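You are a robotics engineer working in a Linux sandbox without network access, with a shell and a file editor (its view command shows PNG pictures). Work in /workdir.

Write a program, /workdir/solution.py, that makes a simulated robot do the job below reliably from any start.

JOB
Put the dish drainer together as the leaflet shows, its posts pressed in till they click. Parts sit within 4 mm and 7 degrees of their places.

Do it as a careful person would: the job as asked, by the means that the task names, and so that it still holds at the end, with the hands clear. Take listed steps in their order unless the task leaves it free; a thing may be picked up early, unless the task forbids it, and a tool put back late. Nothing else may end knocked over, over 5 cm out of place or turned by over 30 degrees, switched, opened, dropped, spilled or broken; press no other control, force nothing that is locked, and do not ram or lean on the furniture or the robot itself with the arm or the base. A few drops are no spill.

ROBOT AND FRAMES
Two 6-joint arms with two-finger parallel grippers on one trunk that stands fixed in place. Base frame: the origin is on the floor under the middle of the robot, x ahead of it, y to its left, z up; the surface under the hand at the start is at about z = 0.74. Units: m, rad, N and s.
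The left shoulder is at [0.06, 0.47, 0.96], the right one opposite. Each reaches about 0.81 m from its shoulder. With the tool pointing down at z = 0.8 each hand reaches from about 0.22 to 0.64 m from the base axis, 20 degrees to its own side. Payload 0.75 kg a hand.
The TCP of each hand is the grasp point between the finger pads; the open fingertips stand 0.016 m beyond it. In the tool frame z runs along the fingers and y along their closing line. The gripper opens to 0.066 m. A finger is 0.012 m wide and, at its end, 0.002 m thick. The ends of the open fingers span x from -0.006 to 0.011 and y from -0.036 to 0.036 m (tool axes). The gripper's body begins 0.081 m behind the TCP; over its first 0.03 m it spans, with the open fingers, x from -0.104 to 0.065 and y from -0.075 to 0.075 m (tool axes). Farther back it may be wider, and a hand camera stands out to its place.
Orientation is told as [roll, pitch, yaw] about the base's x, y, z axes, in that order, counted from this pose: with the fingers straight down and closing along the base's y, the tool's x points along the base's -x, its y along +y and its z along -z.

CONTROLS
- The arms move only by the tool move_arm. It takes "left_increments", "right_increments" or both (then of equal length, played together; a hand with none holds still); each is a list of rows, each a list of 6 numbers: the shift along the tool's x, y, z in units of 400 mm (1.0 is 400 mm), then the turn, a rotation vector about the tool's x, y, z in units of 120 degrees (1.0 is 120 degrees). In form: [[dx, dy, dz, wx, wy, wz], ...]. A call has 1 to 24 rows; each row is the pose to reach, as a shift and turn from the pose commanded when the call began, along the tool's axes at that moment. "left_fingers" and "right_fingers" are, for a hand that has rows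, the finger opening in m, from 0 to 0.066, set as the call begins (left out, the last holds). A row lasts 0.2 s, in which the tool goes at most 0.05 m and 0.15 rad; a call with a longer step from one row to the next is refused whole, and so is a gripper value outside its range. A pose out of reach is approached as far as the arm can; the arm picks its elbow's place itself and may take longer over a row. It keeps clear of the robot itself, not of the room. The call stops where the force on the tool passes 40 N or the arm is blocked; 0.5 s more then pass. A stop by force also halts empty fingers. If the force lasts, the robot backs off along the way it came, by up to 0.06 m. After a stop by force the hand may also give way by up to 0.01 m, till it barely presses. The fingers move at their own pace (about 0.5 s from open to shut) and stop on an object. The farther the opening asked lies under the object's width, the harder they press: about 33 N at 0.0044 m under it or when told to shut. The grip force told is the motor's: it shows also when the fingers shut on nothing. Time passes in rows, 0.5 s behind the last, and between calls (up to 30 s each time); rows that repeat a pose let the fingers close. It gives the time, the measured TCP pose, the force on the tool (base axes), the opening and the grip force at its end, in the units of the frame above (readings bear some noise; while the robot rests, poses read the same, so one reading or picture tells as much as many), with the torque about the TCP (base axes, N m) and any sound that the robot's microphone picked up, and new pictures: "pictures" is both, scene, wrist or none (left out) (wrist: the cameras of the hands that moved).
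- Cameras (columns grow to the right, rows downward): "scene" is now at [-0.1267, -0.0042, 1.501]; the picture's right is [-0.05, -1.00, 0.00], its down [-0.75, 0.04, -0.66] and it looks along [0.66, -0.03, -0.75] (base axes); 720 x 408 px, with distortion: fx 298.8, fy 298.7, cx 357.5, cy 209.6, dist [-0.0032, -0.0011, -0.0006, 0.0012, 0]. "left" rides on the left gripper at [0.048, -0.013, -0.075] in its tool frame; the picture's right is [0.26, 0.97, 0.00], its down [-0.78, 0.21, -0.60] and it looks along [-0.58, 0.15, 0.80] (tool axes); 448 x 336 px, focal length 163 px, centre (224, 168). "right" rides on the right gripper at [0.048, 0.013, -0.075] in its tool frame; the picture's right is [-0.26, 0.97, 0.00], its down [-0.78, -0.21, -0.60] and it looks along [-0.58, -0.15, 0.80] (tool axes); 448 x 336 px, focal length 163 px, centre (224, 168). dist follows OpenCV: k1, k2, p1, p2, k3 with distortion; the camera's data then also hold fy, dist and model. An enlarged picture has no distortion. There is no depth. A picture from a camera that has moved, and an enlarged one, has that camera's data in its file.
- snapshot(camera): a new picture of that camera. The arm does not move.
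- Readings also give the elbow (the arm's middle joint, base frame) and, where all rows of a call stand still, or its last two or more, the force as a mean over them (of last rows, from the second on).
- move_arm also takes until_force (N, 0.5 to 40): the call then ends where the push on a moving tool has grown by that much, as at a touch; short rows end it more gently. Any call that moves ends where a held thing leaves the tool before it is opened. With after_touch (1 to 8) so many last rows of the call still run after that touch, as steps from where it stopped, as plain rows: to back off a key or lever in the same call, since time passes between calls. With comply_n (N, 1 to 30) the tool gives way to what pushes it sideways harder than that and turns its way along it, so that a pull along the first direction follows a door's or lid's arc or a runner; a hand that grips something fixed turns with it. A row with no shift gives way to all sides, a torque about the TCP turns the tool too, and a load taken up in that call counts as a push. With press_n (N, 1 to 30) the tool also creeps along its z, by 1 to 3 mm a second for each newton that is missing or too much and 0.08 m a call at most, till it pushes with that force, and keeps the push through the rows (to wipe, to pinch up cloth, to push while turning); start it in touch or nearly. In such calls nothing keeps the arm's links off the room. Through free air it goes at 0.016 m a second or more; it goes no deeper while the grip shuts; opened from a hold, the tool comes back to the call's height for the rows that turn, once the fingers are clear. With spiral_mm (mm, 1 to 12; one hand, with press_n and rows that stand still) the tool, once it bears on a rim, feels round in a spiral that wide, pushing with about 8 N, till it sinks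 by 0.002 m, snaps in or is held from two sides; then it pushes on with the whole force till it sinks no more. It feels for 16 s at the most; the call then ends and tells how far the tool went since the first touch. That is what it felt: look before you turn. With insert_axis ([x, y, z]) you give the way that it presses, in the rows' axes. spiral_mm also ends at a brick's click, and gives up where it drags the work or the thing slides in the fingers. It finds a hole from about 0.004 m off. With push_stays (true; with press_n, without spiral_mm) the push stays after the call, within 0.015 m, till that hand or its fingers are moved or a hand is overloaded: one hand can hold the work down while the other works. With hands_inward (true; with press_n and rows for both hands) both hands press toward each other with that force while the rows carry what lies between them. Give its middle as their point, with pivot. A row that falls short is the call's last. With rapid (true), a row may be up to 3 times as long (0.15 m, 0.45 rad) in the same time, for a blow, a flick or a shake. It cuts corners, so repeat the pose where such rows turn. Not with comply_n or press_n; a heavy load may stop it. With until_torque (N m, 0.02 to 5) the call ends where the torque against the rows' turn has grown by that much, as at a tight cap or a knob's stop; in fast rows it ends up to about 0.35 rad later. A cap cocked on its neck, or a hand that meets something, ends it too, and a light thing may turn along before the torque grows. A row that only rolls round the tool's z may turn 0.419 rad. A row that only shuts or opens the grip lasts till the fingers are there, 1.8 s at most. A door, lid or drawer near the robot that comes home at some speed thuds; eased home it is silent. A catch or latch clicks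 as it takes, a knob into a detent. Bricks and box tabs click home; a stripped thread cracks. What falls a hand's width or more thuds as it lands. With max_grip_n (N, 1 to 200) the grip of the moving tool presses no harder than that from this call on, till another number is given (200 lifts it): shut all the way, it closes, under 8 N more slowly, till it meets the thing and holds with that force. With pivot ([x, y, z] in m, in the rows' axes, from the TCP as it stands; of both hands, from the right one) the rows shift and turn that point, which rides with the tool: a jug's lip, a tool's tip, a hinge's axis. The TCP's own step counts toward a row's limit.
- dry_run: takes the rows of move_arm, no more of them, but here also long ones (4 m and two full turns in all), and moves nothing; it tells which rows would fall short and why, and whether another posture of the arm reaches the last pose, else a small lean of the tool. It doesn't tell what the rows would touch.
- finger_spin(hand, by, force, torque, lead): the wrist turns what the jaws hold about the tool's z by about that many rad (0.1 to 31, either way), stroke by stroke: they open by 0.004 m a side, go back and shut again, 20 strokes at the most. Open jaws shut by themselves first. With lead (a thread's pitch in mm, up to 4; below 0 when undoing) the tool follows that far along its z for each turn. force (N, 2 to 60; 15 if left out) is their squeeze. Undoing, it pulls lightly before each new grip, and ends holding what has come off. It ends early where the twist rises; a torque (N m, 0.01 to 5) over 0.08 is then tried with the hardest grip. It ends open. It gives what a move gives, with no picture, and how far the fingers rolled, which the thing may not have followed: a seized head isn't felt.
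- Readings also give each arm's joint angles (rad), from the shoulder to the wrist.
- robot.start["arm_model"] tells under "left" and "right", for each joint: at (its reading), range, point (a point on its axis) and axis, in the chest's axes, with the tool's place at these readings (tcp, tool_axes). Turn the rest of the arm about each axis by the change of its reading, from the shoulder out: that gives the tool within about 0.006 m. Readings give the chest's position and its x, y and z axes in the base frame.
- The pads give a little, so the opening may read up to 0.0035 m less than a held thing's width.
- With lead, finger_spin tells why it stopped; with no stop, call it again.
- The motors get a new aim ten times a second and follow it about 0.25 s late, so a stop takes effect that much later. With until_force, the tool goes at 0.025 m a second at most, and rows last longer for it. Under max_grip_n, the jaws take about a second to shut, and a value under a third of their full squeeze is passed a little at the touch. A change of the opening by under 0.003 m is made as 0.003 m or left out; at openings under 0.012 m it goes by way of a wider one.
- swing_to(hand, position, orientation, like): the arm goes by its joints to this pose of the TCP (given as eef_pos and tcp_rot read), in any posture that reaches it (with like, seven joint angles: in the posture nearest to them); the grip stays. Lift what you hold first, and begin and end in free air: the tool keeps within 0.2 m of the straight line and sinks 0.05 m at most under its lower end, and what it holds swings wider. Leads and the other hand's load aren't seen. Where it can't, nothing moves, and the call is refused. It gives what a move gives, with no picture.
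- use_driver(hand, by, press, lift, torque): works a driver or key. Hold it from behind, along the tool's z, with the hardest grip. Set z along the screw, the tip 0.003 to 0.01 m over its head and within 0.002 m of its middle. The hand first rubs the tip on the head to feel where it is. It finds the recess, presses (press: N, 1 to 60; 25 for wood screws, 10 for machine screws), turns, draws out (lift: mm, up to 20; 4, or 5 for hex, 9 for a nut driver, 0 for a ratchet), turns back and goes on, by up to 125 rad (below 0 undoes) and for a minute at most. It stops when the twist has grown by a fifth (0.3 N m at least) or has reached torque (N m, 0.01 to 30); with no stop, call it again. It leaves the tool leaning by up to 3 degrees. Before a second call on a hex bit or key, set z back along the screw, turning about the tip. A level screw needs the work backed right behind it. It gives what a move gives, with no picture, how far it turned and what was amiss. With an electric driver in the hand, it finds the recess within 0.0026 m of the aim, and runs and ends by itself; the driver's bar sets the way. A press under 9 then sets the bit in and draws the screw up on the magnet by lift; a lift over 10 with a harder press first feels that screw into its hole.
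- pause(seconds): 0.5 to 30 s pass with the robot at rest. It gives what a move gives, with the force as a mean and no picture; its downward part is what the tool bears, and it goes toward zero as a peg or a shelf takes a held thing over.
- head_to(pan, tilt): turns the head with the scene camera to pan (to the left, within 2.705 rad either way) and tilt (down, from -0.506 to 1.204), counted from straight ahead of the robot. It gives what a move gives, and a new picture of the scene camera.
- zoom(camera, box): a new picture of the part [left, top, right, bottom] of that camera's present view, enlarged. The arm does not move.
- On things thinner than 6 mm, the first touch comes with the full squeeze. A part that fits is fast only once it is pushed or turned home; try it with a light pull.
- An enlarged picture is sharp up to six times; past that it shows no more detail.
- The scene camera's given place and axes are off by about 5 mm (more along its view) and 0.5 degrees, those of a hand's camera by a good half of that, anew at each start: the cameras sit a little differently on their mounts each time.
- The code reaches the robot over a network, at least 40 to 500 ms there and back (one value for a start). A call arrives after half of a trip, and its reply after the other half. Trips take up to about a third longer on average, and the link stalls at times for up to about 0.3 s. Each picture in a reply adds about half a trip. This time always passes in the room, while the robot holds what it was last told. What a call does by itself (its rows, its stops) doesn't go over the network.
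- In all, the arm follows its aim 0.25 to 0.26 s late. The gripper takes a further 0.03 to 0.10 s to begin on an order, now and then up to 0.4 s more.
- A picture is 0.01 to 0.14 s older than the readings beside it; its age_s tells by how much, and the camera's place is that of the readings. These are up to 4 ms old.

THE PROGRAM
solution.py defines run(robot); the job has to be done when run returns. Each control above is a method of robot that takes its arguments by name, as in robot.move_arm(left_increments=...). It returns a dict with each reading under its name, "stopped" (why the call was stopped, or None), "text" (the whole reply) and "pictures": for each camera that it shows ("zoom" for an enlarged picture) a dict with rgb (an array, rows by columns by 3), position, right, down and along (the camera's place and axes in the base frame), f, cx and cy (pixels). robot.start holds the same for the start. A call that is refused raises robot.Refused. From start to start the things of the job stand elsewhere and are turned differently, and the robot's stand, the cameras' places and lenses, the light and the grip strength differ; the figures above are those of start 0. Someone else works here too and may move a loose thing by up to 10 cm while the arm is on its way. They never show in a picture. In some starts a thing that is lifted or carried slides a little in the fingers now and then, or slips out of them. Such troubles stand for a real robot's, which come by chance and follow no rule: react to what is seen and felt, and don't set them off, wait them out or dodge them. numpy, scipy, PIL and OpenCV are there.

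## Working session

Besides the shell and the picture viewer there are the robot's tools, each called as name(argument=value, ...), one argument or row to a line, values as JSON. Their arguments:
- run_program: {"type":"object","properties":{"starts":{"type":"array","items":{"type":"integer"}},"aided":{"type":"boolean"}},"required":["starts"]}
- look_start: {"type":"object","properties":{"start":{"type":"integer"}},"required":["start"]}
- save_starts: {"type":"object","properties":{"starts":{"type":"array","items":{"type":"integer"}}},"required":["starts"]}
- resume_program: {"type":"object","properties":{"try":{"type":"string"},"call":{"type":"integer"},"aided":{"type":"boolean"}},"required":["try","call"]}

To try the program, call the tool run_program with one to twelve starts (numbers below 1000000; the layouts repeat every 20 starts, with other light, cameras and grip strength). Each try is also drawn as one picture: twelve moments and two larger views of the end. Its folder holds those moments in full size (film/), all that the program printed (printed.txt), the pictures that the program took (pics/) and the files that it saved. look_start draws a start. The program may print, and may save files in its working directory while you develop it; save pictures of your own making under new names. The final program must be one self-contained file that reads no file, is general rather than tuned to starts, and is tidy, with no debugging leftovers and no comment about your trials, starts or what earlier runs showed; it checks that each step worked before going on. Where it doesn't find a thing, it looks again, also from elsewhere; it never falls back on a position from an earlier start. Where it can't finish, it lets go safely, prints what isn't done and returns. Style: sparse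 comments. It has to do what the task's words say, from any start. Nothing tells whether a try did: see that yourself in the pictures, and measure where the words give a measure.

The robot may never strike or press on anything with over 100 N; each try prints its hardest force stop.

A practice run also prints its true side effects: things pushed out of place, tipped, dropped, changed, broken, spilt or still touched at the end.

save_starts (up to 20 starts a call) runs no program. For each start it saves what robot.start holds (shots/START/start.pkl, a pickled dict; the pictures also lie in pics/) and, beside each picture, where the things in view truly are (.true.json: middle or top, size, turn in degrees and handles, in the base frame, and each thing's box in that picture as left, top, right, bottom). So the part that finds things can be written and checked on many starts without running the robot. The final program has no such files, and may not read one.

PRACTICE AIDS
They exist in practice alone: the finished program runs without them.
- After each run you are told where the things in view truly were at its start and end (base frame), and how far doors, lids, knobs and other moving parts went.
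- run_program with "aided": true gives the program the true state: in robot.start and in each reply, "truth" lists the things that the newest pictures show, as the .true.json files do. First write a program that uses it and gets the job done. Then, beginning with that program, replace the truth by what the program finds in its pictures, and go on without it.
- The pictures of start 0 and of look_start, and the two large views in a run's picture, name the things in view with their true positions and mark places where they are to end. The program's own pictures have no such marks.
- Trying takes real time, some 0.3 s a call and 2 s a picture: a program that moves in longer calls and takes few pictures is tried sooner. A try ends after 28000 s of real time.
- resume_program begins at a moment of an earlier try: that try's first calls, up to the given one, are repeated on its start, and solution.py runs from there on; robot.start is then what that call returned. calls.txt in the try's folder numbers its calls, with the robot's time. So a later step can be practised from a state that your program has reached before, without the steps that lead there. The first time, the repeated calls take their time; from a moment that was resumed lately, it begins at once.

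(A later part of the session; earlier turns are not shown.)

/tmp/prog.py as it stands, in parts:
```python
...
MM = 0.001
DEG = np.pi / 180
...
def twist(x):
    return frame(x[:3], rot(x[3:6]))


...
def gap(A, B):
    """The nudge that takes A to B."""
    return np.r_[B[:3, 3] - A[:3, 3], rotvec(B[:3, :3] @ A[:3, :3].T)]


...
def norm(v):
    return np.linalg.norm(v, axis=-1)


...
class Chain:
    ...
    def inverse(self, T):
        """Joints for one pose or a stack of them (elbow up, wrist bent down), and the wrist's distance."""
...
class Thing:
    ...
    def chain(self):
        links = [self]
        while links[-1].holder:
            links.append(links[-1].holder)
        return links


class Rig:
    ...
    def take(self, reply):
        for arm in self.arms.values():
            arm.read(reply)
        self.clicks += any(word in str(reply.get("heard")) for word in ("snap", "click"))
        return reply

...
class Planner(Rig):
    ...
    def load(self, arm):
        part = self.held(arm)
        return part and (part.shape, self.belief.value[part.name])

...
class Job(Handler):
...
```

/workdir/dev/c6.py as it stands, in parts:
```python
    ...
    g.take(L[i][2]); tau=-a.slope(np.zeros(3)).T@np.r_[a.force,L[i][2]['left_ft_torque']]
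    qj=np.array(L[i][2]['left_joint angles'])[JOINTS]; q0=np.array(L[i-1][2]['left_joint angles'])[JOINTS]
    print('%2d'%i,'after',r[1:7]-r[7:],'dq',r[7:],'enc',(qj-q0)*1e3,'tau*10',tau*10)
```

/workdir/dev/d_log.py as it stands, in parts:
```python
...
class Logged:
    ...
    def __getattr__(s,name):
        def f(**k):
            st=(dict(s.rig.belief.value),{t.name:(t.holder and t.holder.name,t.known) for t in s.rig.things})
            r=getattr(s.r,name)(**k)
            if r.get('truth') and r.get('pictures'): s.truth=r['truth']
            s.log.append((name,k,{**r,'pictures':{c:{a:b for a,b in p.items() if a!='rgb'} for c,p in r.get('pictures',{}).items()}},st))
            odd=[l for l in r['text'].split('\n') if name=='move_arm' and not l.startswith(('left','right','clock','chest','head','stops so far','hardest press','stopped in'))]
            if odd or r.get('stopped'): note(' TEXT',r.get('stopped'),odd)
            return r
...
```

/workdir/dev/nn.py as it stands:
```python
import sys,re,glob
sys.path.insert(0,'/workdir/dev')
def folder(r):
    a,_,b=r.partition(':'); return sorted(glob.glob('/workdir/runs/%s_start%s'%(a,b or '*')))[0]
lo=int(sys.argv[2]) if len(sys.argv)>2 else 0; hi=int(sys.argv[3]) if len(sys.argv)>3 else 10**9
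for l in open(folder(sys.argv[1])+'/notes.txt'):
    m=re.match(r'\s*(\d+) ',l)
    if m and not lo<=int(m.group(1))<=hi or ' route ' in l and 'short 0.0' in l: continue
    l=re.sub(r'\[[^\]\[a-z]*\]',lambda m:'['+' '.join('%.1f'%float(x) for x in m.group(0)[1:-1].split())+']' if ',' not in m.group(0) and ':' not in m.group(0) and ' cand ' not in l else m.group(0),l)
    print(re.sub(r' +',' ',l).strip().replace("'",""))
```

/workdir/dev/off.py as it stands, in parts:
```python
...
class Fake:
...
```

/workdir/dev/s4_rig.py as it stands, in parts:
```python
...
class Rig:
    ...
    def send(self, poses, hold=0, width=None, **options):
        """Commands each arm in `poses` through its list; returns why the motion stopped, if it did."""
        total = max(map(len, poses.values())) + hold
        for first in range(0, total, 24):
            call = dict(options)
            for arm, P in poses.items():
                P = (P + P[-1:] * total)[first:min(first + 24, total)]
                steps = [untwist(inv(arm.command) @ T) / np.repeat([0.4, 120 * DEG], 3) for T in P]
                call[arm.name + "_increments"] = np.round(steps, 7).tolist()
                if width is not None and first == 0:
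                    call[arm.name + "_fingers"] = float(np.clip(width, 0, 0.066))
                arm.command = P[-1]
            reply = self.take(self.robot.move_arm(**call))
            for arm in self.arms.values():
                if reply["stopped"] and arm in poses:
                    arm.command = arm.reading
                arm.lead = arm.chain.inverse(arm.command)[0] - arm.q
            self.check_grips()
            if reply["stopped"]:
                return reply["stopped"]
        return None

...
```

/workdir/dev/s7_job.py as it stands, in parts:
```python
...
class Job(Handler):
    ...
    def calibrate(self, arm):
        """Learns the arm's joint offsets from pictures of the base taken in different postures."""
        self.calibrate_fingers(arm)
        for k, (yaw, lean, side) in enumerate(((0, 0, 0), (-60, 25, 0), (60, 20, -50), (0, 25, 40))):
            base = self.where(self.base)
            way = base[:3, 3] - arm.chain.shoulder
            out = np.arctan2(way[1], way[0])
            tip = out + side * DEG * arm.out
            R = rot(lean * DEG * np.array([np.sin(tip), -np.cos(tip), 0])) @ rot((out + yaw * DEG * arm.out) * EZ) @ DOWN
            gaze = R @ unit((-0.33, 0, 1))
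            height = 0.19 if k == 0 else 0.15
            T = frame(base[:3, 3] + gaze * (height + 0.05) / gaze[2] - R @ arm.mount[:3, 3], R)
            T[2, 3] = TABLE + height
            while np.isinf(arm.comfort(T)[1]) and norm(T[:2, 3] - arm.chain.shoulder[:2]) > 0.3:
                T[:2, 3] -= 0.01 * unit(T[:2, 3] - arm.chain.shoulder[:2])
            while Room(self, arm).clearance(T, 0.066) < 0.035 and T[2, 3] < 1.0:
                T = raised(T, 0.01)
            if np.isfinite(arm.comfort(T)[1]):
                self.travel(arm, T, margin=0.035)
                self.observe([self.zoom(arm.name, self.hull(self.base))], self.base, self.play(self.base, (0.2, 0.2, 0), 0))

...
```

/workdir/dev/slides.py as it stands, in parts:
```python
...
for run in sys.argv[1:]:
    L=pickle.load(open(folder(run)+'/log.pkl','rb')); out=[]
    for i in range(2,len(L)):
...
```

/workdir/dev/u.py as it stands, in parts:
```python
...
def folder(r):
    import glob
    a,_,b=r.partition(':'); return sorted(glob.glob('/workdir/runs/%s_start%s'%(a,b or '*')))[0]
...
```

```bash
cd /workdir/dev; free -m | head -2; python nn.py 024:50 720 800 | cut -c1-170
```

```text
               total        used        free      shared  buff/cache   available
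Mem:            3984         366        3455          13         392        3618
721 see post 1 [scene, left] 0 s0.93 n106 x0.6
721 PLACED post 1 [0.3 -0.2 0.3]
721 FETCH post 2 right 2.32 lean 50 [-1.1 0.0 88.9]
726 see post board [scene] 0 s0.73 n228 x2.0
726 see post 2 [right, scene] 0 s0.97 n63 x0.7
737 grip 12.6 [0.1 0.2 2.0] [0.3 -0.1 0.1]
738 draw h 0.0 [0.0 0.0] [0.0 0.0 0.0] [-0.8 -0.2 -0.9] [-2.0 -24.6 -0.3 9.5 -4.1 -2.2]
739 draw h -0.3 [0.2 0.4] [0.1 -0.1 0.1] [4.6 3.7 -0.3] [-1.7 -33.0 0.6 10.8 4.7 -7.9]
740 draw h 0.2 [1.1 1.5] [0.2 -0.3 0.2] [5.6 3.8 -1.5] [-0.9 -38.9 -0.3 11.1 4.2 -9.8]
741 draw h 0.6 [2.8 3.2] [0.7 -0.6 0.3] [3.3 2.4 -1.8] [-0.7 -46.0 -1.0 11.9 -2.2 -7.8]
742 draw h 3.3 [2.3 2.8] [0.6 -0.4 0.2] [4.7 3.2 -2.2] [-1.0 -47.3 -5.2 15.1 -4.5 -9.4]
743 draw h 4.1 [2.9 2.8] [0.6 -0.7 -0.1] [-0.2 -0.9 -2.8] [-0.1 -50.4 -10.2 14.2 -3.0 -3.9]
744 draw h 7.3 [2.0 2.3] [0.4 -0.6 0.1] [0.3 -0.2 -2.9] [0.7 -53.1 -7.5 12.5 -7.9 0.3]
745 draw h 10.8 [1.3 2.1] [0.4 -0.3 0.0] [-0.8 -0.9 -3.2] [1.2 -52.7 -11.2 14.8 -7.8 0.3]
746 draw h 18.7 [-0.8 0.3] [-0.0 0.3 0.1] [2.3 1.5 -2.5] [0.9 -46.3 -11.3 17.0 1.2 -2.7]
748 see post board [right, scene] 0 s0.75 n292 x1.5
748 host moved [-0.8 -2.6 -1.6] [-0.2 0.4 -0.6]
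749 draw h 22.1 [0.2 0.4] [-0.1 0.2 0.3] [1.2 0.6 -2.8] [0.7 -46.7 -12.3 16.3 -1.0 -7.6]
751 see post board [right, scene] 0 s0.74 n295 x1.7
751 host moved [-0.8 -2.7 -1.8] [-0.1 0.4 -0.5]
752 DELIVER post 2 1.09 True
757 see base [right, scene, left] 0 s0.68 n423 x1.9
757 see post 2 [right, scene, left] 0 s0.82 n151 x1.8
757 standing [8.8 15.3 1.8]
767 feed over 7.3 off 0.4 [-0.4 0.0] [0.2 -0.1 0.1] [-2.4 -1.4 -2.2] [0.9 -48.7 -5.3 26.8 -7.7 -6.0]
768 feed over 0.6 off 1.1 [0.7 -0.8] [0.1 -0.3 -0.0] [-0.3 -0.7 4.2] [0.6 0.3 -9.4 15.4 1.5 3.2]
769 feed over 0.6 off 1.8 [-0.2 -1.8] [-0.1 -0.2 -0.0] [-4.8 -3.7 5.3] [0.8 -2.6 -0.8 12.4 -3.8 2.5]
770 feed over 0.3 off 2.8 [-1.5 -2.4] [-0.2 0.3 0.3] [6.2 5.1 8.1] [-2.1 -1.0 -7.8 14.9 22.6 -5.4]
771 feed over 0.3 off 0.7 [-0.1 -0.7] [0.3 0.0 -0.1] [2.0 2.0 8.8] [-1.1 -1.2 -2.0 8.9 17.7 -2.0]
774 see base [right, scene, left] 0 s0.63 n399 x1.2
774 see post 2 [right, scene, left] 0 s0.79 n149 x3.1
774 standing [4.4 13.4 3.0]
774 feed over 0.4 off 4.4 [3.9 2.0] [1.9 -2.3 -0.1] [2.0 2.0 8.8] [-1.1 -1.2 -2.0 8.9 17.7 -2.0]
775 feed over 0.3 off 0.8 [0.3 0.7] [1.4 -1.4 0.6] [4.0 4.3 6.9] [-3.2 3.2 -20.1 15.4 13.7 -7.1]
776 feed over 0.5 off 2.4 [-2.4 -0.4] [1.2 -0.6 0.5] [-0.3 0.3 1.6] [-3.5 -1.7 -14.5 18.0 5.0 1.2]
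777 feed over -1.2 off 2.4 [-2.2 -1.0] [0.9 -0.6 0.3] [5.2 4.5 4.3] [-2.5 -2.1 -21.4 4.3 17.8 15.4]
778 feed over -10.5 off 2.4 [0.8 2.2] [1.6 -1.6 0.5] [1.6 1.9 1.3] [-1.7 1.2 -25.8 10.7 13.8 4.7]
781 see base [right, scene, left] 0 s0.65 n385 x1.1
781 see post 2 [right, scene, left] 0 s0.83 n119 x1.5
781 standing [0.6 2.6 1.4]
782 sink h 0.2 [-0.1 0.2] [0.2 -1.2 0.9] [-1.9 -0.3 7.5]
782 press [0.0 0.0 0.0] [-1.9 -0.3 7.5] [-2.7 0.4 -13.4 5.6 15.9 3.6]
783 press [-0.5 -0.1 -0.3] [6.4 5.6 11.3] [-2.2 10.0 -1.3 11.4 20.6 -2.0]
784 TEXT None [heard: snap]
784 press [-2.1 -1.4 -1.1] [-2.2 -0.3 12.1] [-5.2 18.1 4.0 23.5 7.3 -18.1]
794 see post 2 [scene, right] 0 s0.49 n129 x3.6
794 see post 2 [scene, right] 1 s0.78 n144 x1.9
794 TROUBLE the post 2 is not seen in its place
797 see base [scene] 0 s0.54 n419 x6.7
797 see base [scene] 1 s0.54 n419 x1.0
798 see hoop board [scene] 0 s0.75 n351 x1.2
799 see post board [scene] 0 s0.62 n287 x2.1
800 see post 2 [scene] 0 s0.86 n65 x0.5
800 FETCH post 3 right 0.59 lean 35 [0.2 0.0 89.0]
```

```bash
cd /workdir/dev; python nn.py 024:50 800 1000 | grep -v "  draw\| see .* 0 s0.[6-9]" | cut -c1-150 | head -130
```

```text
800 FETCH post 3 right 0.59 lean 35 [0.2 0.0 89.0]
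817 grip 12.6 [-0.7 0.1 -0.8] [0.1 0.0 -0.1]
818 draw h 0.0 [0.0 0.0] [0.0 0.0 0.0] [-1.4 2.1 21.4] [2.7 29.9 -55.6 22.2 75.1 -36.2]
819 draw h 1.1 [1.6 -0.8] [-1.1 0.3 0.3] [6.2 2.2 3.6] [7.0 -11.4 -84.8 11.9 100.6 -49.8]
820 draw h 1.0 [2.7 -0.7] [-1.0 0.2 0.3] [-3.0 -2.0 1.4] [8.9 11.2 -104.0 5.9 116.8 -60.9]
821 draw h 5.8 [3.8 0.0] [-0.7 -0.4 0.5] [-6.2 -3.1 0.0] [10.8 14.1 -103.9 -3.7 107.7 -57.0]
822 draw h 7.4 [3.4 0.3] [-0.3 -0.3 0.1] [-4.3 -1.9 -0.3] [10.9 15.3 -113.8 -5.0 113.2 -59.0]
823 draw h 12.2 [2.0 -0.5] [-0.1 -0.2 0.1] [-6.2 -2.4 -0.5] [9.2 14.2 -109.2 -5.8 106.7 -57.0]
825 host moved [6.5 -4.9 0.9] [0.4 0.2 0.3]
826 draw h 21.7 [-1.2 -0.1] [0.0 0.7 0.1] [5.1 2.3 -1.8] [8.1 -13.3 -112.7 0.8 107.8 -63.0]
827 draw h 29.3 [-0.0 -0.9] [-0.3 0.6 0.1] [0.7 0.4 -2.3] [7.8 -12.3 -121.5 -2.0 110.6 -65.9]
829 host moved [6.9 -4.9 1.1] [0.4 0.2 0.4]
839 DELIVER post 3 0.01 True
844 standing [4.1 17.1 2.0]
847 feed over 7.7 off 1.5 [1.4 0.3] [-0.1 -0.0 0.1] [-6.2 -5.8 -0.2] [5.3 34.4 -130.6 -2.4 125.9 -0.7]
848 feed over 23.5 off 29.7 [-22.8 -19.1] [-4.3 5.7 -0.4] [-5.3 -4.4 1.0] [4.7 31.7 -123.1 8.1 114.6 -3.5]
849 feed over 16.3 off 18.3 [-13.2 -12.8] [-2.8 3.3 -0.2] [-3.6 -2.9 0.3] [4.8 30.6 -121.6 0.5 122.1 0.6]
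850 feed over 12.5 off 12.9 [-9.1 -9.1] [-1.9 2.3 -0.1] [1.1 1.1 0.8] [4.8 28.9 -120.6 -0.5 133.5 -0.2]
851 feed over 8.3 off 4.4 [-3.3 -3.0] [-0.5 1.1 0.0] [-2.3 -2.4 0.4] [3.3 29.6 -122.2 7.8 124.4 -7.6]
852 feed over 6.8 off 1.9 [-1.3 -1.4] [-0.2 0.6 -0.1] [-3.8 -3.1 0.2] [4.5 29.3 -122.5 1.5 123.1 -0.3]
853 feed over 6.6 off 2.1 [-1.3 -1.6] [-0.2 0.6 -0.1] [-0.8 -0.5 0.9] [4.2 30.6 -120.5 1.4 123.4 -0.6]
854 feed over 3.6 off 0.5 [0.5 -0.1] [0.1 0.2 -0.1] [-5.9 -4.9 0.2] [3.9 30.6 -121.9 1.9 119.5 -1.9]
855 feed over 19.7 off 31.3 [-22.2 -22.1] [-4.6 5.7 -0.8] [-2.8 -1.9 1.1] [3.9 29.3 -117.5 -8.2 121.7 11.0]
856 feed over 11.1 off 17.5 [-13.6 -11.0] [-2.1 3.5 -0.3] [-2.4 -2.3 0.5] [3.1 28.6 -118.0 8.7 124.7 -7.9]
857 feed over 6.9 off 10.3 [-7.9 -6.6] [-1.1 2.1 -0.2] [-1.1 -0.9 0.7] [3.0 27.6 -116.9 7.9 126.9 -5.7]
858 feed over 3.3 off 3.7 [-2.9 -2.4] [-0.2 0.9 -0.1] [-5.3 -4.5 0.1] [3.4 27.6 -118.1 5.8 120.8 -3.3]
859 feed over 3.2 off 4.1 [-3.1 -2.7] [-0.2 0.9 -0.1] [1.5 1.0 1.1] [3.2 26.0 -115.2 6.3 126.2 -3.5]
860 feed over 1.8 off 1.1 [-0.7 -0.9] [0.1 0.4 -0.2] [-0.3 -0.1 0.6] [3.7 27.7 -119.2 2.9 125.7 1.1]
861 feed over -0.4 off 0.9 [0.7 0.6] [0.4 0.2 -0.2] [-2.1 -2.0 0.5] [3.1 29.1 -121.3 5.7 121.5 -1.9]
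862 feed over 16.2 off 30.0 [-21.4 -21.0] [-4.4 5.3 -0.4] [-3.5 -2.5 0.7] [3.0 29.0 -115.3 0.5 114.2 -2.6]
863 feed over 7.8 off 17.2 [-12.9 -11.3] [-2.2 3.3 -0.3] [-5.4 -4.5 0.1] [2.8 28.2 -117.4 7.3 121.3 -7.2]
864 feed over 4.8 off 12.9 [-9.6 -8.6] [-1.5 2.5 -0.3] [1.0 0.9 0.3] [2.4 26.1 -114.7 7.8 133.2 -6.2]
865 feed over 1.1 off 6.0 [-4.4 -4.1] [-0.5 1.2 -0.2] [0.4 0.0 0.7] [2.6 25.2 -113.8 6.6 128.7 -5.5]
866 feed over 0.8 off 3.7 [-2.5 -2.7] [-0.1 0.7 -0.3] [-1.9 -1.8 4.3] [2.9 24.8 -109.3 2.7 124.4 -0.8]
867 feed over 0.8 off 3.5 [-2.3 -2.6] [-0.1 0.7 -0.3] [0.9 0.3 3.3] [2.8 25.8 -111.2 2.3 132.0 -1.1]
868 feed over 1.0 off 1.5 [-0.9 -1.1] [0.3 0.3 -0.2] [-1.7 -1.3 4.8] [2.3 26.5 -108.0 4.5 125.2 -4.1]
869 feed over 0.9 off 1.5 [-0.9 -1.1] [0.3 0.3 -0.2] [5.1 3.7 5.5] [2.2 26.4 -108.1 3.7 131.1 -4.0]
870 feed over 0.9 off 0.6 [-0.2 -0.5] [0.4 0.2 -0.1] [0.4 0.4 5.2] [2.2 27.6 -109.2 2.6 133.7 -3.7]
873 standing [4.5 14.1 2.2]
873 feed over 1.1 off 4.5 [-3.0 -3.3] [-1.2 1.9 -0.2] [0.4 0.4 5.2] [2.2 27.6 -109.2 2.6 133.7 -3.7]
874 feed over 0.6 off 1.1 [-0.5 -1.0] [-0.6 1.3 -0.1] [0.7 0.8 7.2] [1.7 28.7 -107.2 2.2 134.2 -4.8]
875 feed over 0.6 off 0.7 [0.7 0.1] [-0.2 1.2 -0.1] [-1.0 -0.3 7.3] [0.2 29.7 -107.0 5.6 130.7 -7.0]
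876 feed over 15.2 off 28.9 [-21.6 -19.2] [-4.6 6.5 -0.6] [-0.1 0.2 1.0] [0.6 29.0 -109.7 8.2 119.3 -8.2]
877 feed over 7.3 off 17.0 [-12.3 -11.8] [-2.8 4.3 -0.6] [0.2 0.5 0.7] [0.6 27.7 -110.8 4.8 127.0 -2.6]
878 feed over 0.8 off 6.9 [-4.9 -4.8] [-1.5 2.5 -0.4] [-1.2 -0.7 0.6] [1.7 27.1 -114.0 0.7 121.9 -1.9]
891 see post 3 [right, scene, left] 0 s0.05 n130 x0.3
891 see post 3 [right, scene, left] 1 s0.89 n98 x4.1
891 standing [45.0 27.0 33.4]
905 feed over -1.2 off 69.5 [54.1 43.5] [-0.9 1.4 -0.6] [2.4 3.5 8.8] [-0.6 157.8 -354.9 -4.3 245.4 9.5]
906 feed over 33.4 off 57.5 [-45.5 -35.1] [-17.5 21.9 -0.7] [-7.8 -6.2 -0.3] [3.4 149.6 -355.4 -10.4 227.6 15.6]
907 feed over 12.4 off 31.6 [-25.5 -18.6] [-13.8 17.4 -0.6] [-2.7 -2.2 -0.1] [3.3 143.0 -366.5 -6.5 246.4 13.1]
908 feed over 5.7 off 15.4 [-12.7 -8.8] [-11.8 14.7 -0.6] [-4.2 -3.3 -1.2] [3.0 146.2 -372.7 -4.7 244.1 13.7]
909 feed over 4.4 off 10.3 [-8.8 -5.3] [-11.1 13.7 -0.6] [-2.4 -1.6 -0.7] [3.9 142.9 -363.3 -4.1 242.6 14.7]
910 feed over -0.5 off 5.7 [-4.3 -3.8] [-10.8 12.8 -0.5] [4.0 3.6 -0.1] [3.9 142.1 -373.1 -7.8 254.2 14.3]
911 feed over -0.9 off 3.9 [-2.8 -2.7] [-10.5 12.5 -0.6] [-0.1 0.4 -0.0] [4.1 143.3 -369.7 -9.4 252.2 16.4]
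912 feed over 3.9 off 2.6 [-2.4 -1.0] [-10.2 12.4 -0.5] [-7.1 -5.6 -0.3] [4.0 148.0 -356.4 -5.7 235.8 14.6]
913 feed over 0.7 off 2.3 [-2.1 -0.9] [-10.0 12.4 -0.5] [3.1 2.3 0.8] [2.8 145.7 -357.1 -2.0 241.2 12.5]
914 feed over -2.5 off 0.5 [0.2 0.4] [-9.8 11.9 -0.6] [-0.7 -1.1 -0.3] [3.4 147.8 -369.4 -3.9 247.0 14.4]
915 feed over 31.5 off 64.1 [-50.0 -40.0] [-18.7 22.9 -0.5] [-6.7 -5.7 -0.1] [3.6 152.3 -360.4 -5.1 230.7 13.5]
916 feed over 14.4 off 37.1 [-28.2 -24.1] [-14.9 17.9 -0.6] [-3.6 -3.4 -0.1] [3.2 145.9 -353.7 -9.1 238.2 15.6]
917 feed over 6.5 off 20.1 [-15.8 -12.4] [-12.4 15.2 -0.6] [-1.0 -0.8 0.5] [3.2 145.1 -353.5 -5.5 238.1 14.7]
918 feed over 2.7 off 10.3 [-8.3 -6.2] [-11.2 13.7 -0.7] [-4.9 -3.7 0.2] [3.3 147.4 -358.2 -5.0 239.1 15.7]
919 feed over 0.5 off 7.6 [-6.1 -4.4] [-10.8 13.2 -0.6] [1.6 1.6 2.4] [3.4 144.9 -357.1 -4.7 246.5 15.5]
920 feed over 2.3 off 2.5 [-2.2 -1.3] [-10.1 12.4 -0.6] [-8.1 -6.4 -0.5] [2.8 150.0 -355.8 -2.5 235.5 15.0]
921 feed over -0.2 off 2.8 [-2.4 -1.4] [-10.1 12.4 -0.6] [2.3 1.7 1.3] [3.1 147.9 -355.1 -2.5 241.4 13.9]
922 feed over -1.0 off 1.1 [-1.1 -0.2] [-9.7 11.9 -0.6] [-7.9 -6.4 -0.1] [3.2 139.4 -332.8 -1.6 221.3 14.8]
923 feed over -0.9 off 2.3 [-2.0 -1.1] [-9.9 12.1 -0.6] [2.4 2.3 8.9] [2.9 139.5 -328.9 -0.5 223.4 14.8]
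924 feed over -0.9 off 2.2 [-1.8 -1.2] [-10.0 12.2 -0.6] [0.0 0.7 6.7] [3.2 146.8 -344.1 -0.7 242.6 16.4]
927 see base [right, scene, left] 0 s0.59 n476 x1.7
927 standing [3.2 12.5 17.3]
927 feed over -0.5 off 3.2 [-2.2 -2.4] [-11.4 13.0 -1.0] [0.0 0.7 6.7] [3.2 146.8 -344.1 -0.7 242.6 16.4]
928 feed over -5.4 off 2.6 [2.6 0.2] [-10.8 12.0 -0.9] [-0.7 -0.4 0.8] [2.9 146.0 -353.2 -5.3 245.3 15.3]
931 standing [1.0 8.4 17.9]
939 see post 3 [right, scene, left] 1 s0.88 n134 x1.1
939 standing [4.5 23.3 16.3]
948 feed over -15.3 off 57.9 [38.4 43.3] [-1.0 1.2 -0.2] [-5.9 -5.2 -0.3] [1.8 164.4 -383.5 -4.9 255.6 10.2]
951 standing [57.9 -2.2 1.4]
959 see post 3 [right, scene, left] 0 s0.50 n128 x2.6
959 see post 3 [right, scene, left] 1 s0.73 n132 x0.9
959 standing [52.2 12.9 0.8]
974 feed over -0.4 off 42.7 [28.7 31.6] [-0.8 0.9 -0.2] [6.5 5.2 -2.0] [3.3 131.6 -400.5 -3.6 262.4 9.0]
975 feed over 37.1 off 47.9 [-39.0 -27.8] [-13.3 15.6 -0.8] [0.2 0.3 -1.0] [3.7 145.8 -404.2 -10.8 258.2 18.3]
976 feed over 26.6 off 26.6 [-22.5 -14.2] [-10.3 11.9 -0.6] [-0.9 -0.6 -1.8] [3.2 147.1 -406.2 -3.4 261.6 14.6]
977 feed over 21.5 off 15.4 [-12.6 -8.8] [-9.2 9.8 -0.5] [3.1 2.5 -0.8] [3.4 147.1 -407.7 -6.1 266.6 15.2]
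978 feed over 18.9 off 8.9 [-7.4 -4.9] [-8.4 8.6 -0.6] [1.6 1.1 -1.2] [4.2 145.5 -404.7 -7.4 265.9 16.8]
979 feed over 16.3 off 2.9 [-2.2 -1.9] [-7.8 7.6 -0.5] [0.2 0.3 -1.9] [3.5 149.4 -414.5 -7.2 266.7 15.1]
980 feed over -43.7 off 65.7 [54.3 37.0] [0.8 -3.5 -0.4] [-0.3 3.0 28.1] [-3.2 109.1 -66.1 -8.5 135.9 8.9]
983 see post 3 [right, scene, left] 0 s0.05 n74 x0.3
983 see post 3 [right, scene, left] 1 s0.11 n73 x1.9
983 see post 3 [right, scene, left] 2 s0.28 n69 x2.0
983 TROUBLE the post 3 is not seen in the hand
986 see base [scene] 0 s0.59 n296 x0.5
988 see post board [scene] 0 s0.39 n293 x5.3
988 see post board [scene] 1 s0.69 n291 x2.3
988 DELIVER post 3 2.09 False
993 see post 3 [right, scene, left] 0 s0.02 n132 x0.3
993 see post 3 [right, scene, left] 1 s0.42 n121 x4.8
993 see post 3 [right, scene, left] 2 s0.63 n97 x3.6
993 standing [52.2 29.6 37.9]
```

```bash
cd /workdir/dev; cat d1.py; python d1.py 024:50 right 783-818 | cut -c1-200
```

```text
from off import *
L=load(sys.argv[1]); side=sys.argv[2]
for a in sys.argv[3:]:
    lo,hi=map(int,a.split('-')); g,_=replay(L,lo-1); arm=g.arms[side]; T0=None
    for i in range(lo,hi+1):
        n,k,r,v=L[i]
        if n!='move_arm': continue
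        g.take(r); T=arm.pose
        if T0 is None: T0=T; q0=arm.q
        d=gap(T0,T)
        print(i,'w%.1f'%(arm.width/MM),'d',(d[:3]/MM).round(1),(d[3:]/DEG).round(1),'F',arm.force.round(1),'tq',np.array(r[side+'_ft_torque']),'dq',((arm.q-q0)*1e3).round(0),r['stopped'] or '')
    print()
783 w12.3 d [0. 0. 0.] [0. 0. 0.] F [ 6.4  5.6 11.3] tq [-0.06  0.05  0.02] dq [0. 0. 0. 0. 0. 0.] 
784 w12.3 d [-1.3 -0.4 -0.9] [-0.6  0.2  0. ] F [-2.2 -0.3 12.1] tq [ 0.23 -0.02  0.  ] dq [  2.  -1.  -1. -15.  11.  12.] 
785 w12.3 d [-1.   0.  -0.9] [-0.4 -0.1  0. ] F [ 3.3  3.1 11.8] tq [0.04 0.18 0.01] dq [  2.  -3.   6. -10.  -1.   6.] 
786 w29.4 d [-1.5  0.3 -0.3] [-0.3 -0.   0.2] F [3.6 2.3 0.8] tq [-0.08  0.04  0.04] dq [ 2. -4.  8. -2.  0. -3.] 
787 w29.4 d [-16.5 -18.1 -13. ] [-0.1  0.   0.5] F [ 7.   5.9 -2.9] tq [-0.06  0.13  0.06] dq [  -7. -128.  303.  167. -151. -194.] 
788 w29.4 d [-29.9 -34.6 -13.4] [-2.2  2.9 -0.5] F [ 6.6  5.3 -1.2] tq [ 0.    0.07 -0.12] dq [ -10. -204.  427.  133. -144. -146.] 
789 w29.4 d [-42.5 -47.4 -11.8] [-3.9  4.7 -0.4] F [ 7.7  7.4 -0.4] tq [-0.08  0.13 -0.23] dq [ -14. -265.  522.  129. -134. -146.] 
790 w29.4 d [-23.2 -39.2  18.9] [-0.1 -2.2 -1. ] F [ 0.7 -0.2 -2.5] tq [ 0.   -0.01 -0.03] dq [ -15. -279.  506.  200. -235. -245.] 
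791 w29.4 d [-22.6 -37.   27.5] [-0.3 -1.2 -1.1] F [-4.1 -3.7  0.3] tq [ 0.02 -0.1  -0.03] dq [ -15. -282.  472.  140. -190. -172.] 
792 w29.4 d [-22.9 -34.2  35.2] [-0.4 -0.8 -0. ] F [-6.4 -3.7  1.5] tq [ 0.03 -0.06 -0.04] dq [ -16. -282.  443.  138. -148. -173.] 
795 w29.4 d [-22.5 -33.3  36.7] [-0.2 -0.8  0.1] F [-4.7 -2.9  1.3] tq [ 0.05 -0.08 -0.06] dq [ -16. -281.  438.  141. -145. -177.] 
796 w29.4 d [-291.6 -511.7  153.3] [-20.4  45.8 -52. ] F [ 4.3 -0.9  1.5] tq [ 0.01 -0.06 -0.02] dq [ -728. -1549.  1611.  -320.   738.   469.] 
801 w29.4 d [-292.8 -511.7  152.8] [-20.6  45.9 -52. ] F [ 3.   0.5 -0.3] tq [ 0.02 -0.04 -0.01] dq [ -726. -1550.  1613.  -322.   740.   471.] 
802 w66.1 d [ -15.7 -364.8   21.3] [   6.6   19.5 -127.3] F [-3.8 -2.2  0.5] tq [-0.06  0.07 -0.01] dq [-228. -336.  462. -958.  851. 2402.] 
805 w30.0 d [ -15.5 -364.4   21. ] [   6.6   19.5 -127.3] F [-2.8 -1.6  1. ] tq [-0.07  0.06  0.01] dq [-228. -334.  459. -958.  852. 2402.] 
806 w30.0 d [ -10.8 -370.7   23.3] [   6.6   19.8 -127.3] F [-6.4 -4.1 -0.3] tq [ 0.01 -0.08  0.04] dq [-243. -333.  447. -955.  851. 2382.] 
807 w30.0 d [  -9.4 -373.5   23.3] [   5.9   19.8 -127.3] F [-6.4 -2.5  0.3] tq [ 0.04 -0.08  0.05] dq [-248. -327.  436. -955.  859. 2369.] 
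808 w30.0 d [  14.6 -366.4   16.6] [  11.7   20.9 -122.8] F [-5.7 -2.   0.5] tq [-0.07  0.05 -0.07] dq [-261. -310.  418. -957.  742. 2359.] 
809 w30.0 d [ -20.3 -388.   -21.3] [  -0.2   20.1 -126.7] F [2.  1.4 0.9] tq [ 0.05 -0.01  0.06] dq [-264. -280.  505. -962.  810. 2356.] 
810 w30.0 d [ -17.1 -393.   -15. ] [   1.4   20.2 -127.7] F [ 0.1  0.5 -2.7] tq [0.   0.02 0.  ] dq [-276. -292.  505. -960.  808. 2367.] 
811 w30.0 d [  -9.4 -391.5   -3. ] [   4.    20.1 -128.1] F [-0.8  0.5 -2.2] tq [ 0.08 -0.02  0.  ] dq [-279. -299.  473. -959.  816. 2373.] 
812 w30.0 d [  -5.4 -390.4    4.9] [   5.6   19.7 -128.1] F [-1.4 -0.4 -2.1] tq [ 0.11 -0.02  0.04] dq [-279. -307.  461. -963.  818. 2377.] 
813 w30.0 d [  -2.8 -387.5    8.7] [   6.4   19.6 -127.7] F [-6.6 -2.6 -0.2] tq [ 0.09 -0.06  0.04] dq [-276. -307.  449. -965.  818. 2376.] 
814 w30.0 d [  -2.6 -387.1    8.8] [   6.2   19.8 -127.5] F [-2.7 -0.6 -0.1] tq [-0.06  0.03 -0.02] dq [-276. -307.  447. -963.  818. 2371.] 
815 w30.0 d [  -2.8 -387.4    6.8] [   5.9   19.7 -127.6] F [-4.6 -2.6  0.6] tq [ 0.03  0.02 -0.01] dq [-276. -302.  446. -963.  819. 2369.] 
816 w30.0 d [  -3.3 -387.7    4.9] [   5.3   19.6 -127.7] F [-7.4 -4.1  0.4] tq [ 0.   -0.08  0.02] dq [-276. -295.  440. -964.  826. 2367.] 
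817 w12.6 d [  -3.3 -387.3    4.9] [   5.3   19.8 -127.8] F [-6.8 -3.1  1.3] tq [0.   0.01 0.04] dq [-276. -293.  435. -961.  829. 2365.] 
818 w12.9 d [   2.  -387.9    3.7] [   8.5   18.7 -126.1] F [-1.4  2.1 21.4] tq [-0.33  0.54 -0.17] dq [-277. -315.  486. -988.  756. 2398.] 
```

```bash
cd /workdir/dev; cat > d2.py <<'E'
from off import *
L=load(sys.argv[1]); side=sys.argv[2]; lo,hi=map(int,sys.argv[3].split('-'))
g=Job(Fake(L[0][2])); arm=g.arms[side]; C=arm.reading
for i,(n,k,r,v) in enumerate(L[:hi+1]):
    if n!='move_arm': continue
    g.take(r); fars=[0]
    if side+'_increments' in k:
        rows=[C@twist(np.array(x)*np.repeat([.4,120*DEG],3)) for x in k[side+'_increments']]; fars=[arm.chain.inverse(T)[1] for T in rows]; C=rows[-1]
        if r['stopped']: C=arm.reading
    if i>=lo and side+'_increments' in k:
        d=gap(arm.reading,C); q=np.array(r[side+'_joint angles'])
        print(i,len(fars),'cmd-read',(d[:3]/MM).round(1),(d[3:]/DEG).round(1),'far %.3f cmd %.3f'%(arm.chain.inverse(arm.reading)[1],max(fars)),'q',q.round(2),'F',arm.force.round(0),[l for l in r['text'].split('\n') if not l.startswith(('left','right','clock','chest','head','stops so far','hardest press','stopped in'))] or '')
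print(norm(arm.chain.upper)+arm.chain.fore, arm.chain.range)
E
python d2.py 024:50 right 779-820 | cut -c1-200
```

```text
782 2 cmd-read [ 0.6 -0.1  3.7] [0.3 0.4 0. ] far 0.595 cmd 0.596 q [ 0.71  1.18  0.    0.57  0.41  0.5  -0.54] F [-2. -0.  8.] 
783 3 cmd-read [-3.1 -1.6 -9.3] [-0.5  1.6  0.3] far 0.595 cmd 0.595 q [ 0.71  1.18  0.    0.57  0.4   0.51 -0.53] F [ 6.  6. 11.] 
784 3 cmd-read [ -1.8  -3.2 -15.4] [-0.5  1.5  0.2] far 0.595 cmd 0.595 q [ 0.71  1.18  0.    0.57  0.39  0.52 -0.52] F [-2. -0. 12.] ['heard: snap']
785 2 cmd-read [-1.1 -2.2 -7.9] [-0.6  1.   0. ] far 0.595 cmd 0.595 q [ 0.71  1.18  0.    0.57  0.39  0.51 -0.52] F [ 3.  3. 12.] 
786 4 cmd-read [-0.7 -2.4 -8.5] [-0.7  0.9 -0.2] far 0.595 cmd 0.595 q [ 0.71  1.18  0.    0.58  0.4   0.51 -0.53] F [4. 2. 1.] 
787 6 cmd-read [ 5.9  4.9 42.1] [ 0.2 -0.2 -0.3] far 0.571 cmd 0.593 q [ 0.7   1.05  0.    0.87  0.57  0.35 -0.72] F [ 7.  6. -3.] 
788 7 cmd-read [ 3.5  3.7 31.4] [-1.   0.5  0.4] far 0.558 cmd 0.571 q [ 0.7   0.98  0.    1.    0.54  0.36 -0.68] F [ 7.  5. -1.] 
789 8 cmd-read [ 3.2  3.6 29.6] [-1.   0.2  0.7] far 0.546 cmd 0.557 q [ 0.7   0.92  0.    1.09  0.53  0.37 -0.68] F [ 8.  7. -0.] 
790 9 cmd-read [ 7.8  7.8 45.2] [ 0.8 -0.6 -0.2] far 0.548 cmd 0.560 q [ 0.7   0.9   0.    1.08  0.6   0.27 -0.78] F [ 1. -0. -2.] 
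791 4 cmd-read [ 5.3  6.1 21.6] [-0.7  1.1  0.2] far 0.552 cmd 0.565 q [ 0.7   0.9   0.    1.04  0.55  0.32 -0.71] F [-4. -4.  0.] 
792 3 cmd-read [ 4.6  6.1 16.4] [-0.8  1.4 -0.2] far 0.556 cmd 0.568 q [ 0.7   0.9   0.    1.01  0.54  0.36 -0.7 ] F [-6. -4.  2.] 
796 22 cmd-read [ 4.2  7.6 34.6] [-1.9  1.5  0. ] far 0.331 cmd 0.555 q [-0.02 -0.37  0.    2.18  0.08  1.24 -0.06] F [ 4. -1.  2.] 
802 23 cmd-read [ 3.   5.3 19. ] [-1.5  1.2  0.2] far 0.554 cmd 0.568 q [ 0.48  0.84  0.    1.03 -0.56  1.36  1.87] F [-4. -2.  0.] 
805 3 cmd-read [ 2.8  4.9 19.3] [-1.5  1.2  0.2] far 0.554 cmd 0.566 q [ 0.48  0.84  0.    1.03 -0.56  1.36  1.87] F [-3. -2.  1.] 
806 4 cmd-read [ 4.   2.1 20.2] [-1.8  1.7  0. ] far 0.556 cmd 0.569 q [ 0.47  0.85  0.    1.01 -0.55  1.36  1.85] F [-6. -4. -0.] 
807 2 cmd-read [ 4.4  1.7 21.5] [-1.8  1.9 -0.2] far 0.557 cmd 0.572 q [ 0.46  0.85  0.    1.   -0.55  1.36  1.84] F [-6. -2.  0.] 
808 3 cmd-read [ 4.7  2.2 18.1] [-1.9  1.3  0.1] far 0.559 cmd 0.572 q [ 0.45  0.87  0.    0.99 -0.56  1.24  1.83] F [-6. -2.  0.] 
809 6 cmd-read [-1.2 -1.  18.9] [-2.   2.2 -0.4] far 0.548 cmd 0.565 q [ 0.44  0.9   0.    1.08 -0.56  1.31  1.82] F [2. 1. 1.] 
810 6 cmd-read [ 9.4  3.6 44.1] [-0.6 -1.1 -0.4] far 0.548 cmd 0.561 q [ 0.44  0.89  0.    1.07 -0.56  1.31  1.83] F [ 0.  0. -3.] 
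811 5 cmd-read [ 9.5  4.1 44.9] [-0.6 -1.3 -0.1] far 0.552 cmd 0.565 q [ 0.43  0.88  0.    1.04 -0.56  1.32  1.84] F [-1.  0. -2.] 
812 3 cmd-read [ 8.1  6.3 43.2] [-0.7 -1.   0.2] far 0.554 cmd 0.567 q [ 0.43  0.87  0.    1.03 -0.56  1.32  1.84] F [-1. -0. -2.] 
813 2 cmd-read [ 4.5  4.6 26.1] [-1.4  0.9  0.3] far 0.555 cmd 0.568 q [ 0.44  0.87  0.    1.02 -0.56  1.32  1.84] F [-7. -3. -0.] 
814 2 cmd-read [ 3.8  3.8 22.1] [-1.7  1.3  0.2] far 0.555 cmd 0.568 q [ 0.44  0.87  0.    1.02 -0.56  1.32  1.84] F [-3. -1. -0.] 
815 2 cmd-read [ 3.3  3.5 20.2] [-1.7  1.5  0.1] far 0.556 cmd 0.568 q [ 0.44  0.88  0.    1.01 -0.56  1.32  1.84] F [-5. -3.  1.] 
816 2 cmd-read [ 3.1  3.5 19.9] [-1.6  1.4  0. ] far 0.556 cmd 0.568 q [ 0.44  0.88  0.    1.01 -0.56  1.33  1.83] F [-7. -4.  0.] 
817 6 cmd-read [ 3.   3.1 19.9] [-1.6  1.2  0.1] far 0.557 cmd 0.568 q [ 0.44  0.89  0.    1.01 -0.56  1.33  1.83] F [-7. -3.  1.] 
818 2 cmd-read [-4.8  1.  -1.5] [-0.9  3.1 -0.7] far 0.551 cmd 0.558 q [ 0.43  0.87  0.    1.05 -0.58  1.26  1.86] F [-1.  2. 21.] 
819 4 cmd-read [ 2.4  4.2 31. ] [-0.7  0.6 -0.3] far 0.547 cmd 0.558 q [ 0.43  0.85  0.    1.08 -0.57  1.24  1.87] F [6. 2. 4.] 
820 4 cmd-read [ 2.4  3.9 25. ] [-1.6  1.6 -0.1] far 0.547 cmd 0.560 q [ 0.43  0.84  0.    1.08 -0.57  1.24  1.87] F [-3. -2.  1.] 
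0.6057870060225417 [[-3.05  3.05]
 [-1.82  1.22]
 [ 0.03  3.11]
 [-3.05  3.05]
 [-1.83  2.2 ]
 [-3.05  3.05]]
```

```bash
cd /workdir/dev; cat > d3.py <<'E'
from off import *
L=load(sys.argv[1]); side=sys.argv[2]; lo,hi=map(int,sys.argv[3].split('-'))
g=Job(Fake(L[0][2])); arm=g.arms[side]; C=arm.reading; np.set_printoptions(precision=3)
for i,(n,k,r,v) in enumerate(L[:hi+1]):
    if n!='move_arm': continue
    g.take(r)
    if side+'_increments' in k:
        rows=[C@twist(np.array(x)*np.repeat([.4,120*DEG],3)) for x in k[side+'_increments']]; C=rows[-1]
        if i>=lo:
            print(i,r['clock'],k.get(side+'_fingers'))
            for T in rows: print('    ',T[:3,3]*1e3,arm.chain.inverse(T)[0])
            print('  ->',arm.reading[:3,3]*1e3,arm.q)
print(L[hi][2]['text'])
E
python d3.py 024:50 right 784-787
```

```text
784 1261.7 None
     [601.692  45.296 830.78 ] [ 0.707  1.197  0.573  0.411  0.523 -0.538]
     [601.692  45.296 830.78 ] [ 0.707  1.197  0.573  0.411  0.523 -0.538]
     [601.692  45.296 830.78 ] [ 0.707  1.197  0.573  0.411  0.523 -0.538]
  -> [603.5  48.5 846.2] [ 0.713  1.179  0.569  0.387  0.516 -0.52 ]
785 1263.0 None
     [602.744  46.646 838.331] [ 0.711  1.187  0.573  0.392  0.518 -0.523]
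     [602.744  46.646 838.331] [ 0.711  1.187  0.573  0.392  0.518 -0.523]
  -> [603.8  48.8 846.2] [ 0.713  1.177  0.576  0.392  0.504 -0.526]
786 1265.1 0.029500000000000002
     [602.744  46.646 838.331] [ 0.711  1.187  0.573  0.392  0.518 -0.523]
     [602.744  46.646 838.331] [ 0.711  1.187  0.573  0.392  0.518 -0.523]
     [602.744  46.646 838.331] [ 0.711  1.187  0.573  0.392  0.518 -0.523]
     [602.744  46.646 838.331] [ 0.711  1.187  0.573  0.392  0.518 -0.523]
  -> [603.4  49.  846.8] [ 0.712  1.176  0.578  0.401  0.505 -0.535]
787 1267.2 None
     [605.337  46.61  865.919] [ 0.71   1.13   0.615  0.399  0.494 -0.532]
     [603.774  44.244 867.889] [ 0.709  1.108  0.65   0.406  0.484 -0.541]
     [602.077  41.736 869.826] [ 0.708  1.087  0.685  0.414  0.475 -0.55 ]
     [600.248  39.087 871.727] [ 0.707  1.065  0.72   0.421  0.465 -0.559]
     [598.287  36.297 873.588] [ 0.706  1.043  0.755  0.428  0.456 -0.568]
     [596.193  33.368 875.408] [ 0.705  1.021  0.79   0.435  0.446 -0.577]
  -> [590.3  28.5 833.3] [ 0.703  1.052  0.873  0.569  0.354 -0.725]
clock: 1267.2
left_eef_pos: [0.4211, 0.3236, 0.9663]
left_tcp_rot: [-0.972, 0.197, 0.319]
left_ft_force: [-0.2, 0.1, -0.5]
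left_ft_torque: [0.04, 0.01, -0.02]
left_grip_width: 0.0297
left_grasp_force: 0.0
left_joint angles: [-0.052, 0.096, 0.0, 2.103, 1.138, 1.143, -0.257]
left_elbow: [0.1479, 0.475, 1.2529]
right_eef_pos: [0.5903, 0.0285, 0.8333]
right_tcp_rot: [-0.056, -0.927, 1.009]
right_ft_force: [7.0, 5.9, -2.9]
right_ft_torque: [-0.06, 0.13, 0.06]
right_grip_width: 0.0294
right_grasp_force: 0.1
right_joint angles: [0.703, 1.051, 0.0, 0.874, 0.567, 0.354, -0.724]
right_elbow: [0.281, -0.2831, 1.0568]
right joints allow a turn about the tool's z of: [3.665, -2.269]
chest position: [0.0001, -0.0001, 0.9601]
chest axes: [[1.0, 0.0, 0.0], [0.0, 1.0, 0.0], [0.0, 0.0, 1.0]]
head pan, tilt: [-0.002, 0.948]
```

```bash
cd /workdir/dev; cat > d4.py <<'E'
from off import *
for run in sys.argv[1:]:
  L=pickle.load(open(folder(run)+'/log.pkl','rb')); st=load(run)[0][2]
  g=Job(Fake(st)); C={a:a.reading for a in g.arms.values()}; out={a.name:[] for a in C}; mx={a.name:np.zeros(6) for a in C}; fm={a.name:0 for a in C}
  for i,(n,k,r,v) in enumerate(L):
    if n!='move_arm': continue
    g.take(r)
    for a in C:
        if a.name+'_increments' not in k: continue
        rows=np.array([C[a]@twist(np.array(x)*np.repeat([.4,120*DEG],3)) for x in k[a.name+'_increments']]); C[a]=rows[-1]
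        if r['stopped']: C[a]=a.reading
        q,far=a.chain.inverse(rows); lead=q[-1]-a.q; mx[a.name]=np.maximum(mx[a.name],q.max(0)); fm[a.name]=max(fm[a.name],far.max())
        if abs(a.force[2])<4 and abs(lead[2])>0.02: out[a.name].append((i,int(lead[2]*1e3)))
  for s in out: print(run,s,'q1max %.3f far %.4f'%(mx[s][1],fm[s]),len(out[s]),out[s][:7])
E
python d4.py 024:50 024:58 024:46 024:48 024:52 024:56 023:20 023:24 023:29 023:35 023:25 023:33
```

```text
024:50 left q1max 1.010 far 0.5898 7 [(795, -22), (984, -21), (1112, -20), (1126, -24), (1136, -20), (1156, -20), (1166, -21)]
024:50 right q1max 1.451 far 0.6061 265 [(23, -27), (430, -22), (647, -22), (650, -20), (651, -23), (654, -25), (761, -22)]
024:58 left q1max 0.812 far 0.5701 1 [(156, 21)]
024:58 right q1max 1.210 far 0.5977 19 [(386, -20), (616, 23), (636, 32), (640, 30), (641, 26), (642, 33), (643, 36)]
024:46 left q1max 0.696 far 0.5582 1 [(816, -21)]
024:46 right q1max 1.122 far 0.5867 2 [(664, 24), (780, -24)]
024:48 left q1max 0.865 far 0.5787 13 [(63, 20), (64, 26), (88, 20), (155, 21), (273, 20), (655, 30), (666, 23)]
024:48 right q1max 1.013 far 0.5933 6 [(446, 20), (612, 22), (634, 23), (746, 20), (747, 22), (816, 20)]
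024:52 left q1max 0.973 far 0.5841 5 [(644, 31), (645, 23), (648, 20), (650, 21), (656, 21)]
024:52 right q1max 1.056 far 0.5951 2 [(23, 29), (777, -23)]
024:56 left q1max 0.867 far 0.5862 5 [(59, 29), (66, 20), (84, 24), (87, 26), (216, 20)]
024:56 right q1max 1.144 far 0.5932 6 [(529, 20), (652, 20), (844, 25), (846, 20), (855, 20), (856, 21)]
023:20 left q1max 1.110 far 0.5977 22 [(60, 26), (64, 26), (65, 20), (87, 20), (681, 21), (684, 36), (685, 36)]
023:20 right q1max 1.109 far 0.5939 35 [(404, 21), (408, 26), (456, 21), (508, 28), (509, 24), (510, 20), (527, 26)]
023:24 left q1max 1.050 far 0.5891 15 [(37, 23), (59, 20), (79, 28), (81, 32), (220, 27), (221, 25), (222, 20)]
023:24 right q1max 1.171 far 0.5945 4 [(23, 21), (406, 23), (738, -20), (784, 20)]
023:29 left q1max 0.975 far 0.5839 3 [(89, 20), (92, 22), (93, 22)]
023:29 right q1max 1.072 far 0.5940 17 [(498, 32), (503, 23), (507, 21), (508, 20), (514, 20), (527, 27), (535, 24)]
023:35 left q1max 1.061 far 0.5921 5 [(63, 21), (64, 20), (78, 22), (685, 21), (686, 21)]
023:35 right q1max 1.140 far 0.5937 11 [(430, 20), (434, 20), (576, 21), (610, 20), (762, 20), (764, 21), (787, 22)]
023:25 left q1max 0.969 far 0.5902 0 []
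023:25 right q1max 1.043 far 0.5948 4 [(432, -21), (858, 20), (959, 20), (960, 29)]
023:33 left q1max 0.897 far 0.5760 7 [(97, 21), (98, 23), (99, 20), (243, 28), (244, 24), (645, 21), (938, -21)]
023:33 right q1max 1.002 far 0.5891 3 [(446, 21), (777, 20), (802, 24)]
```

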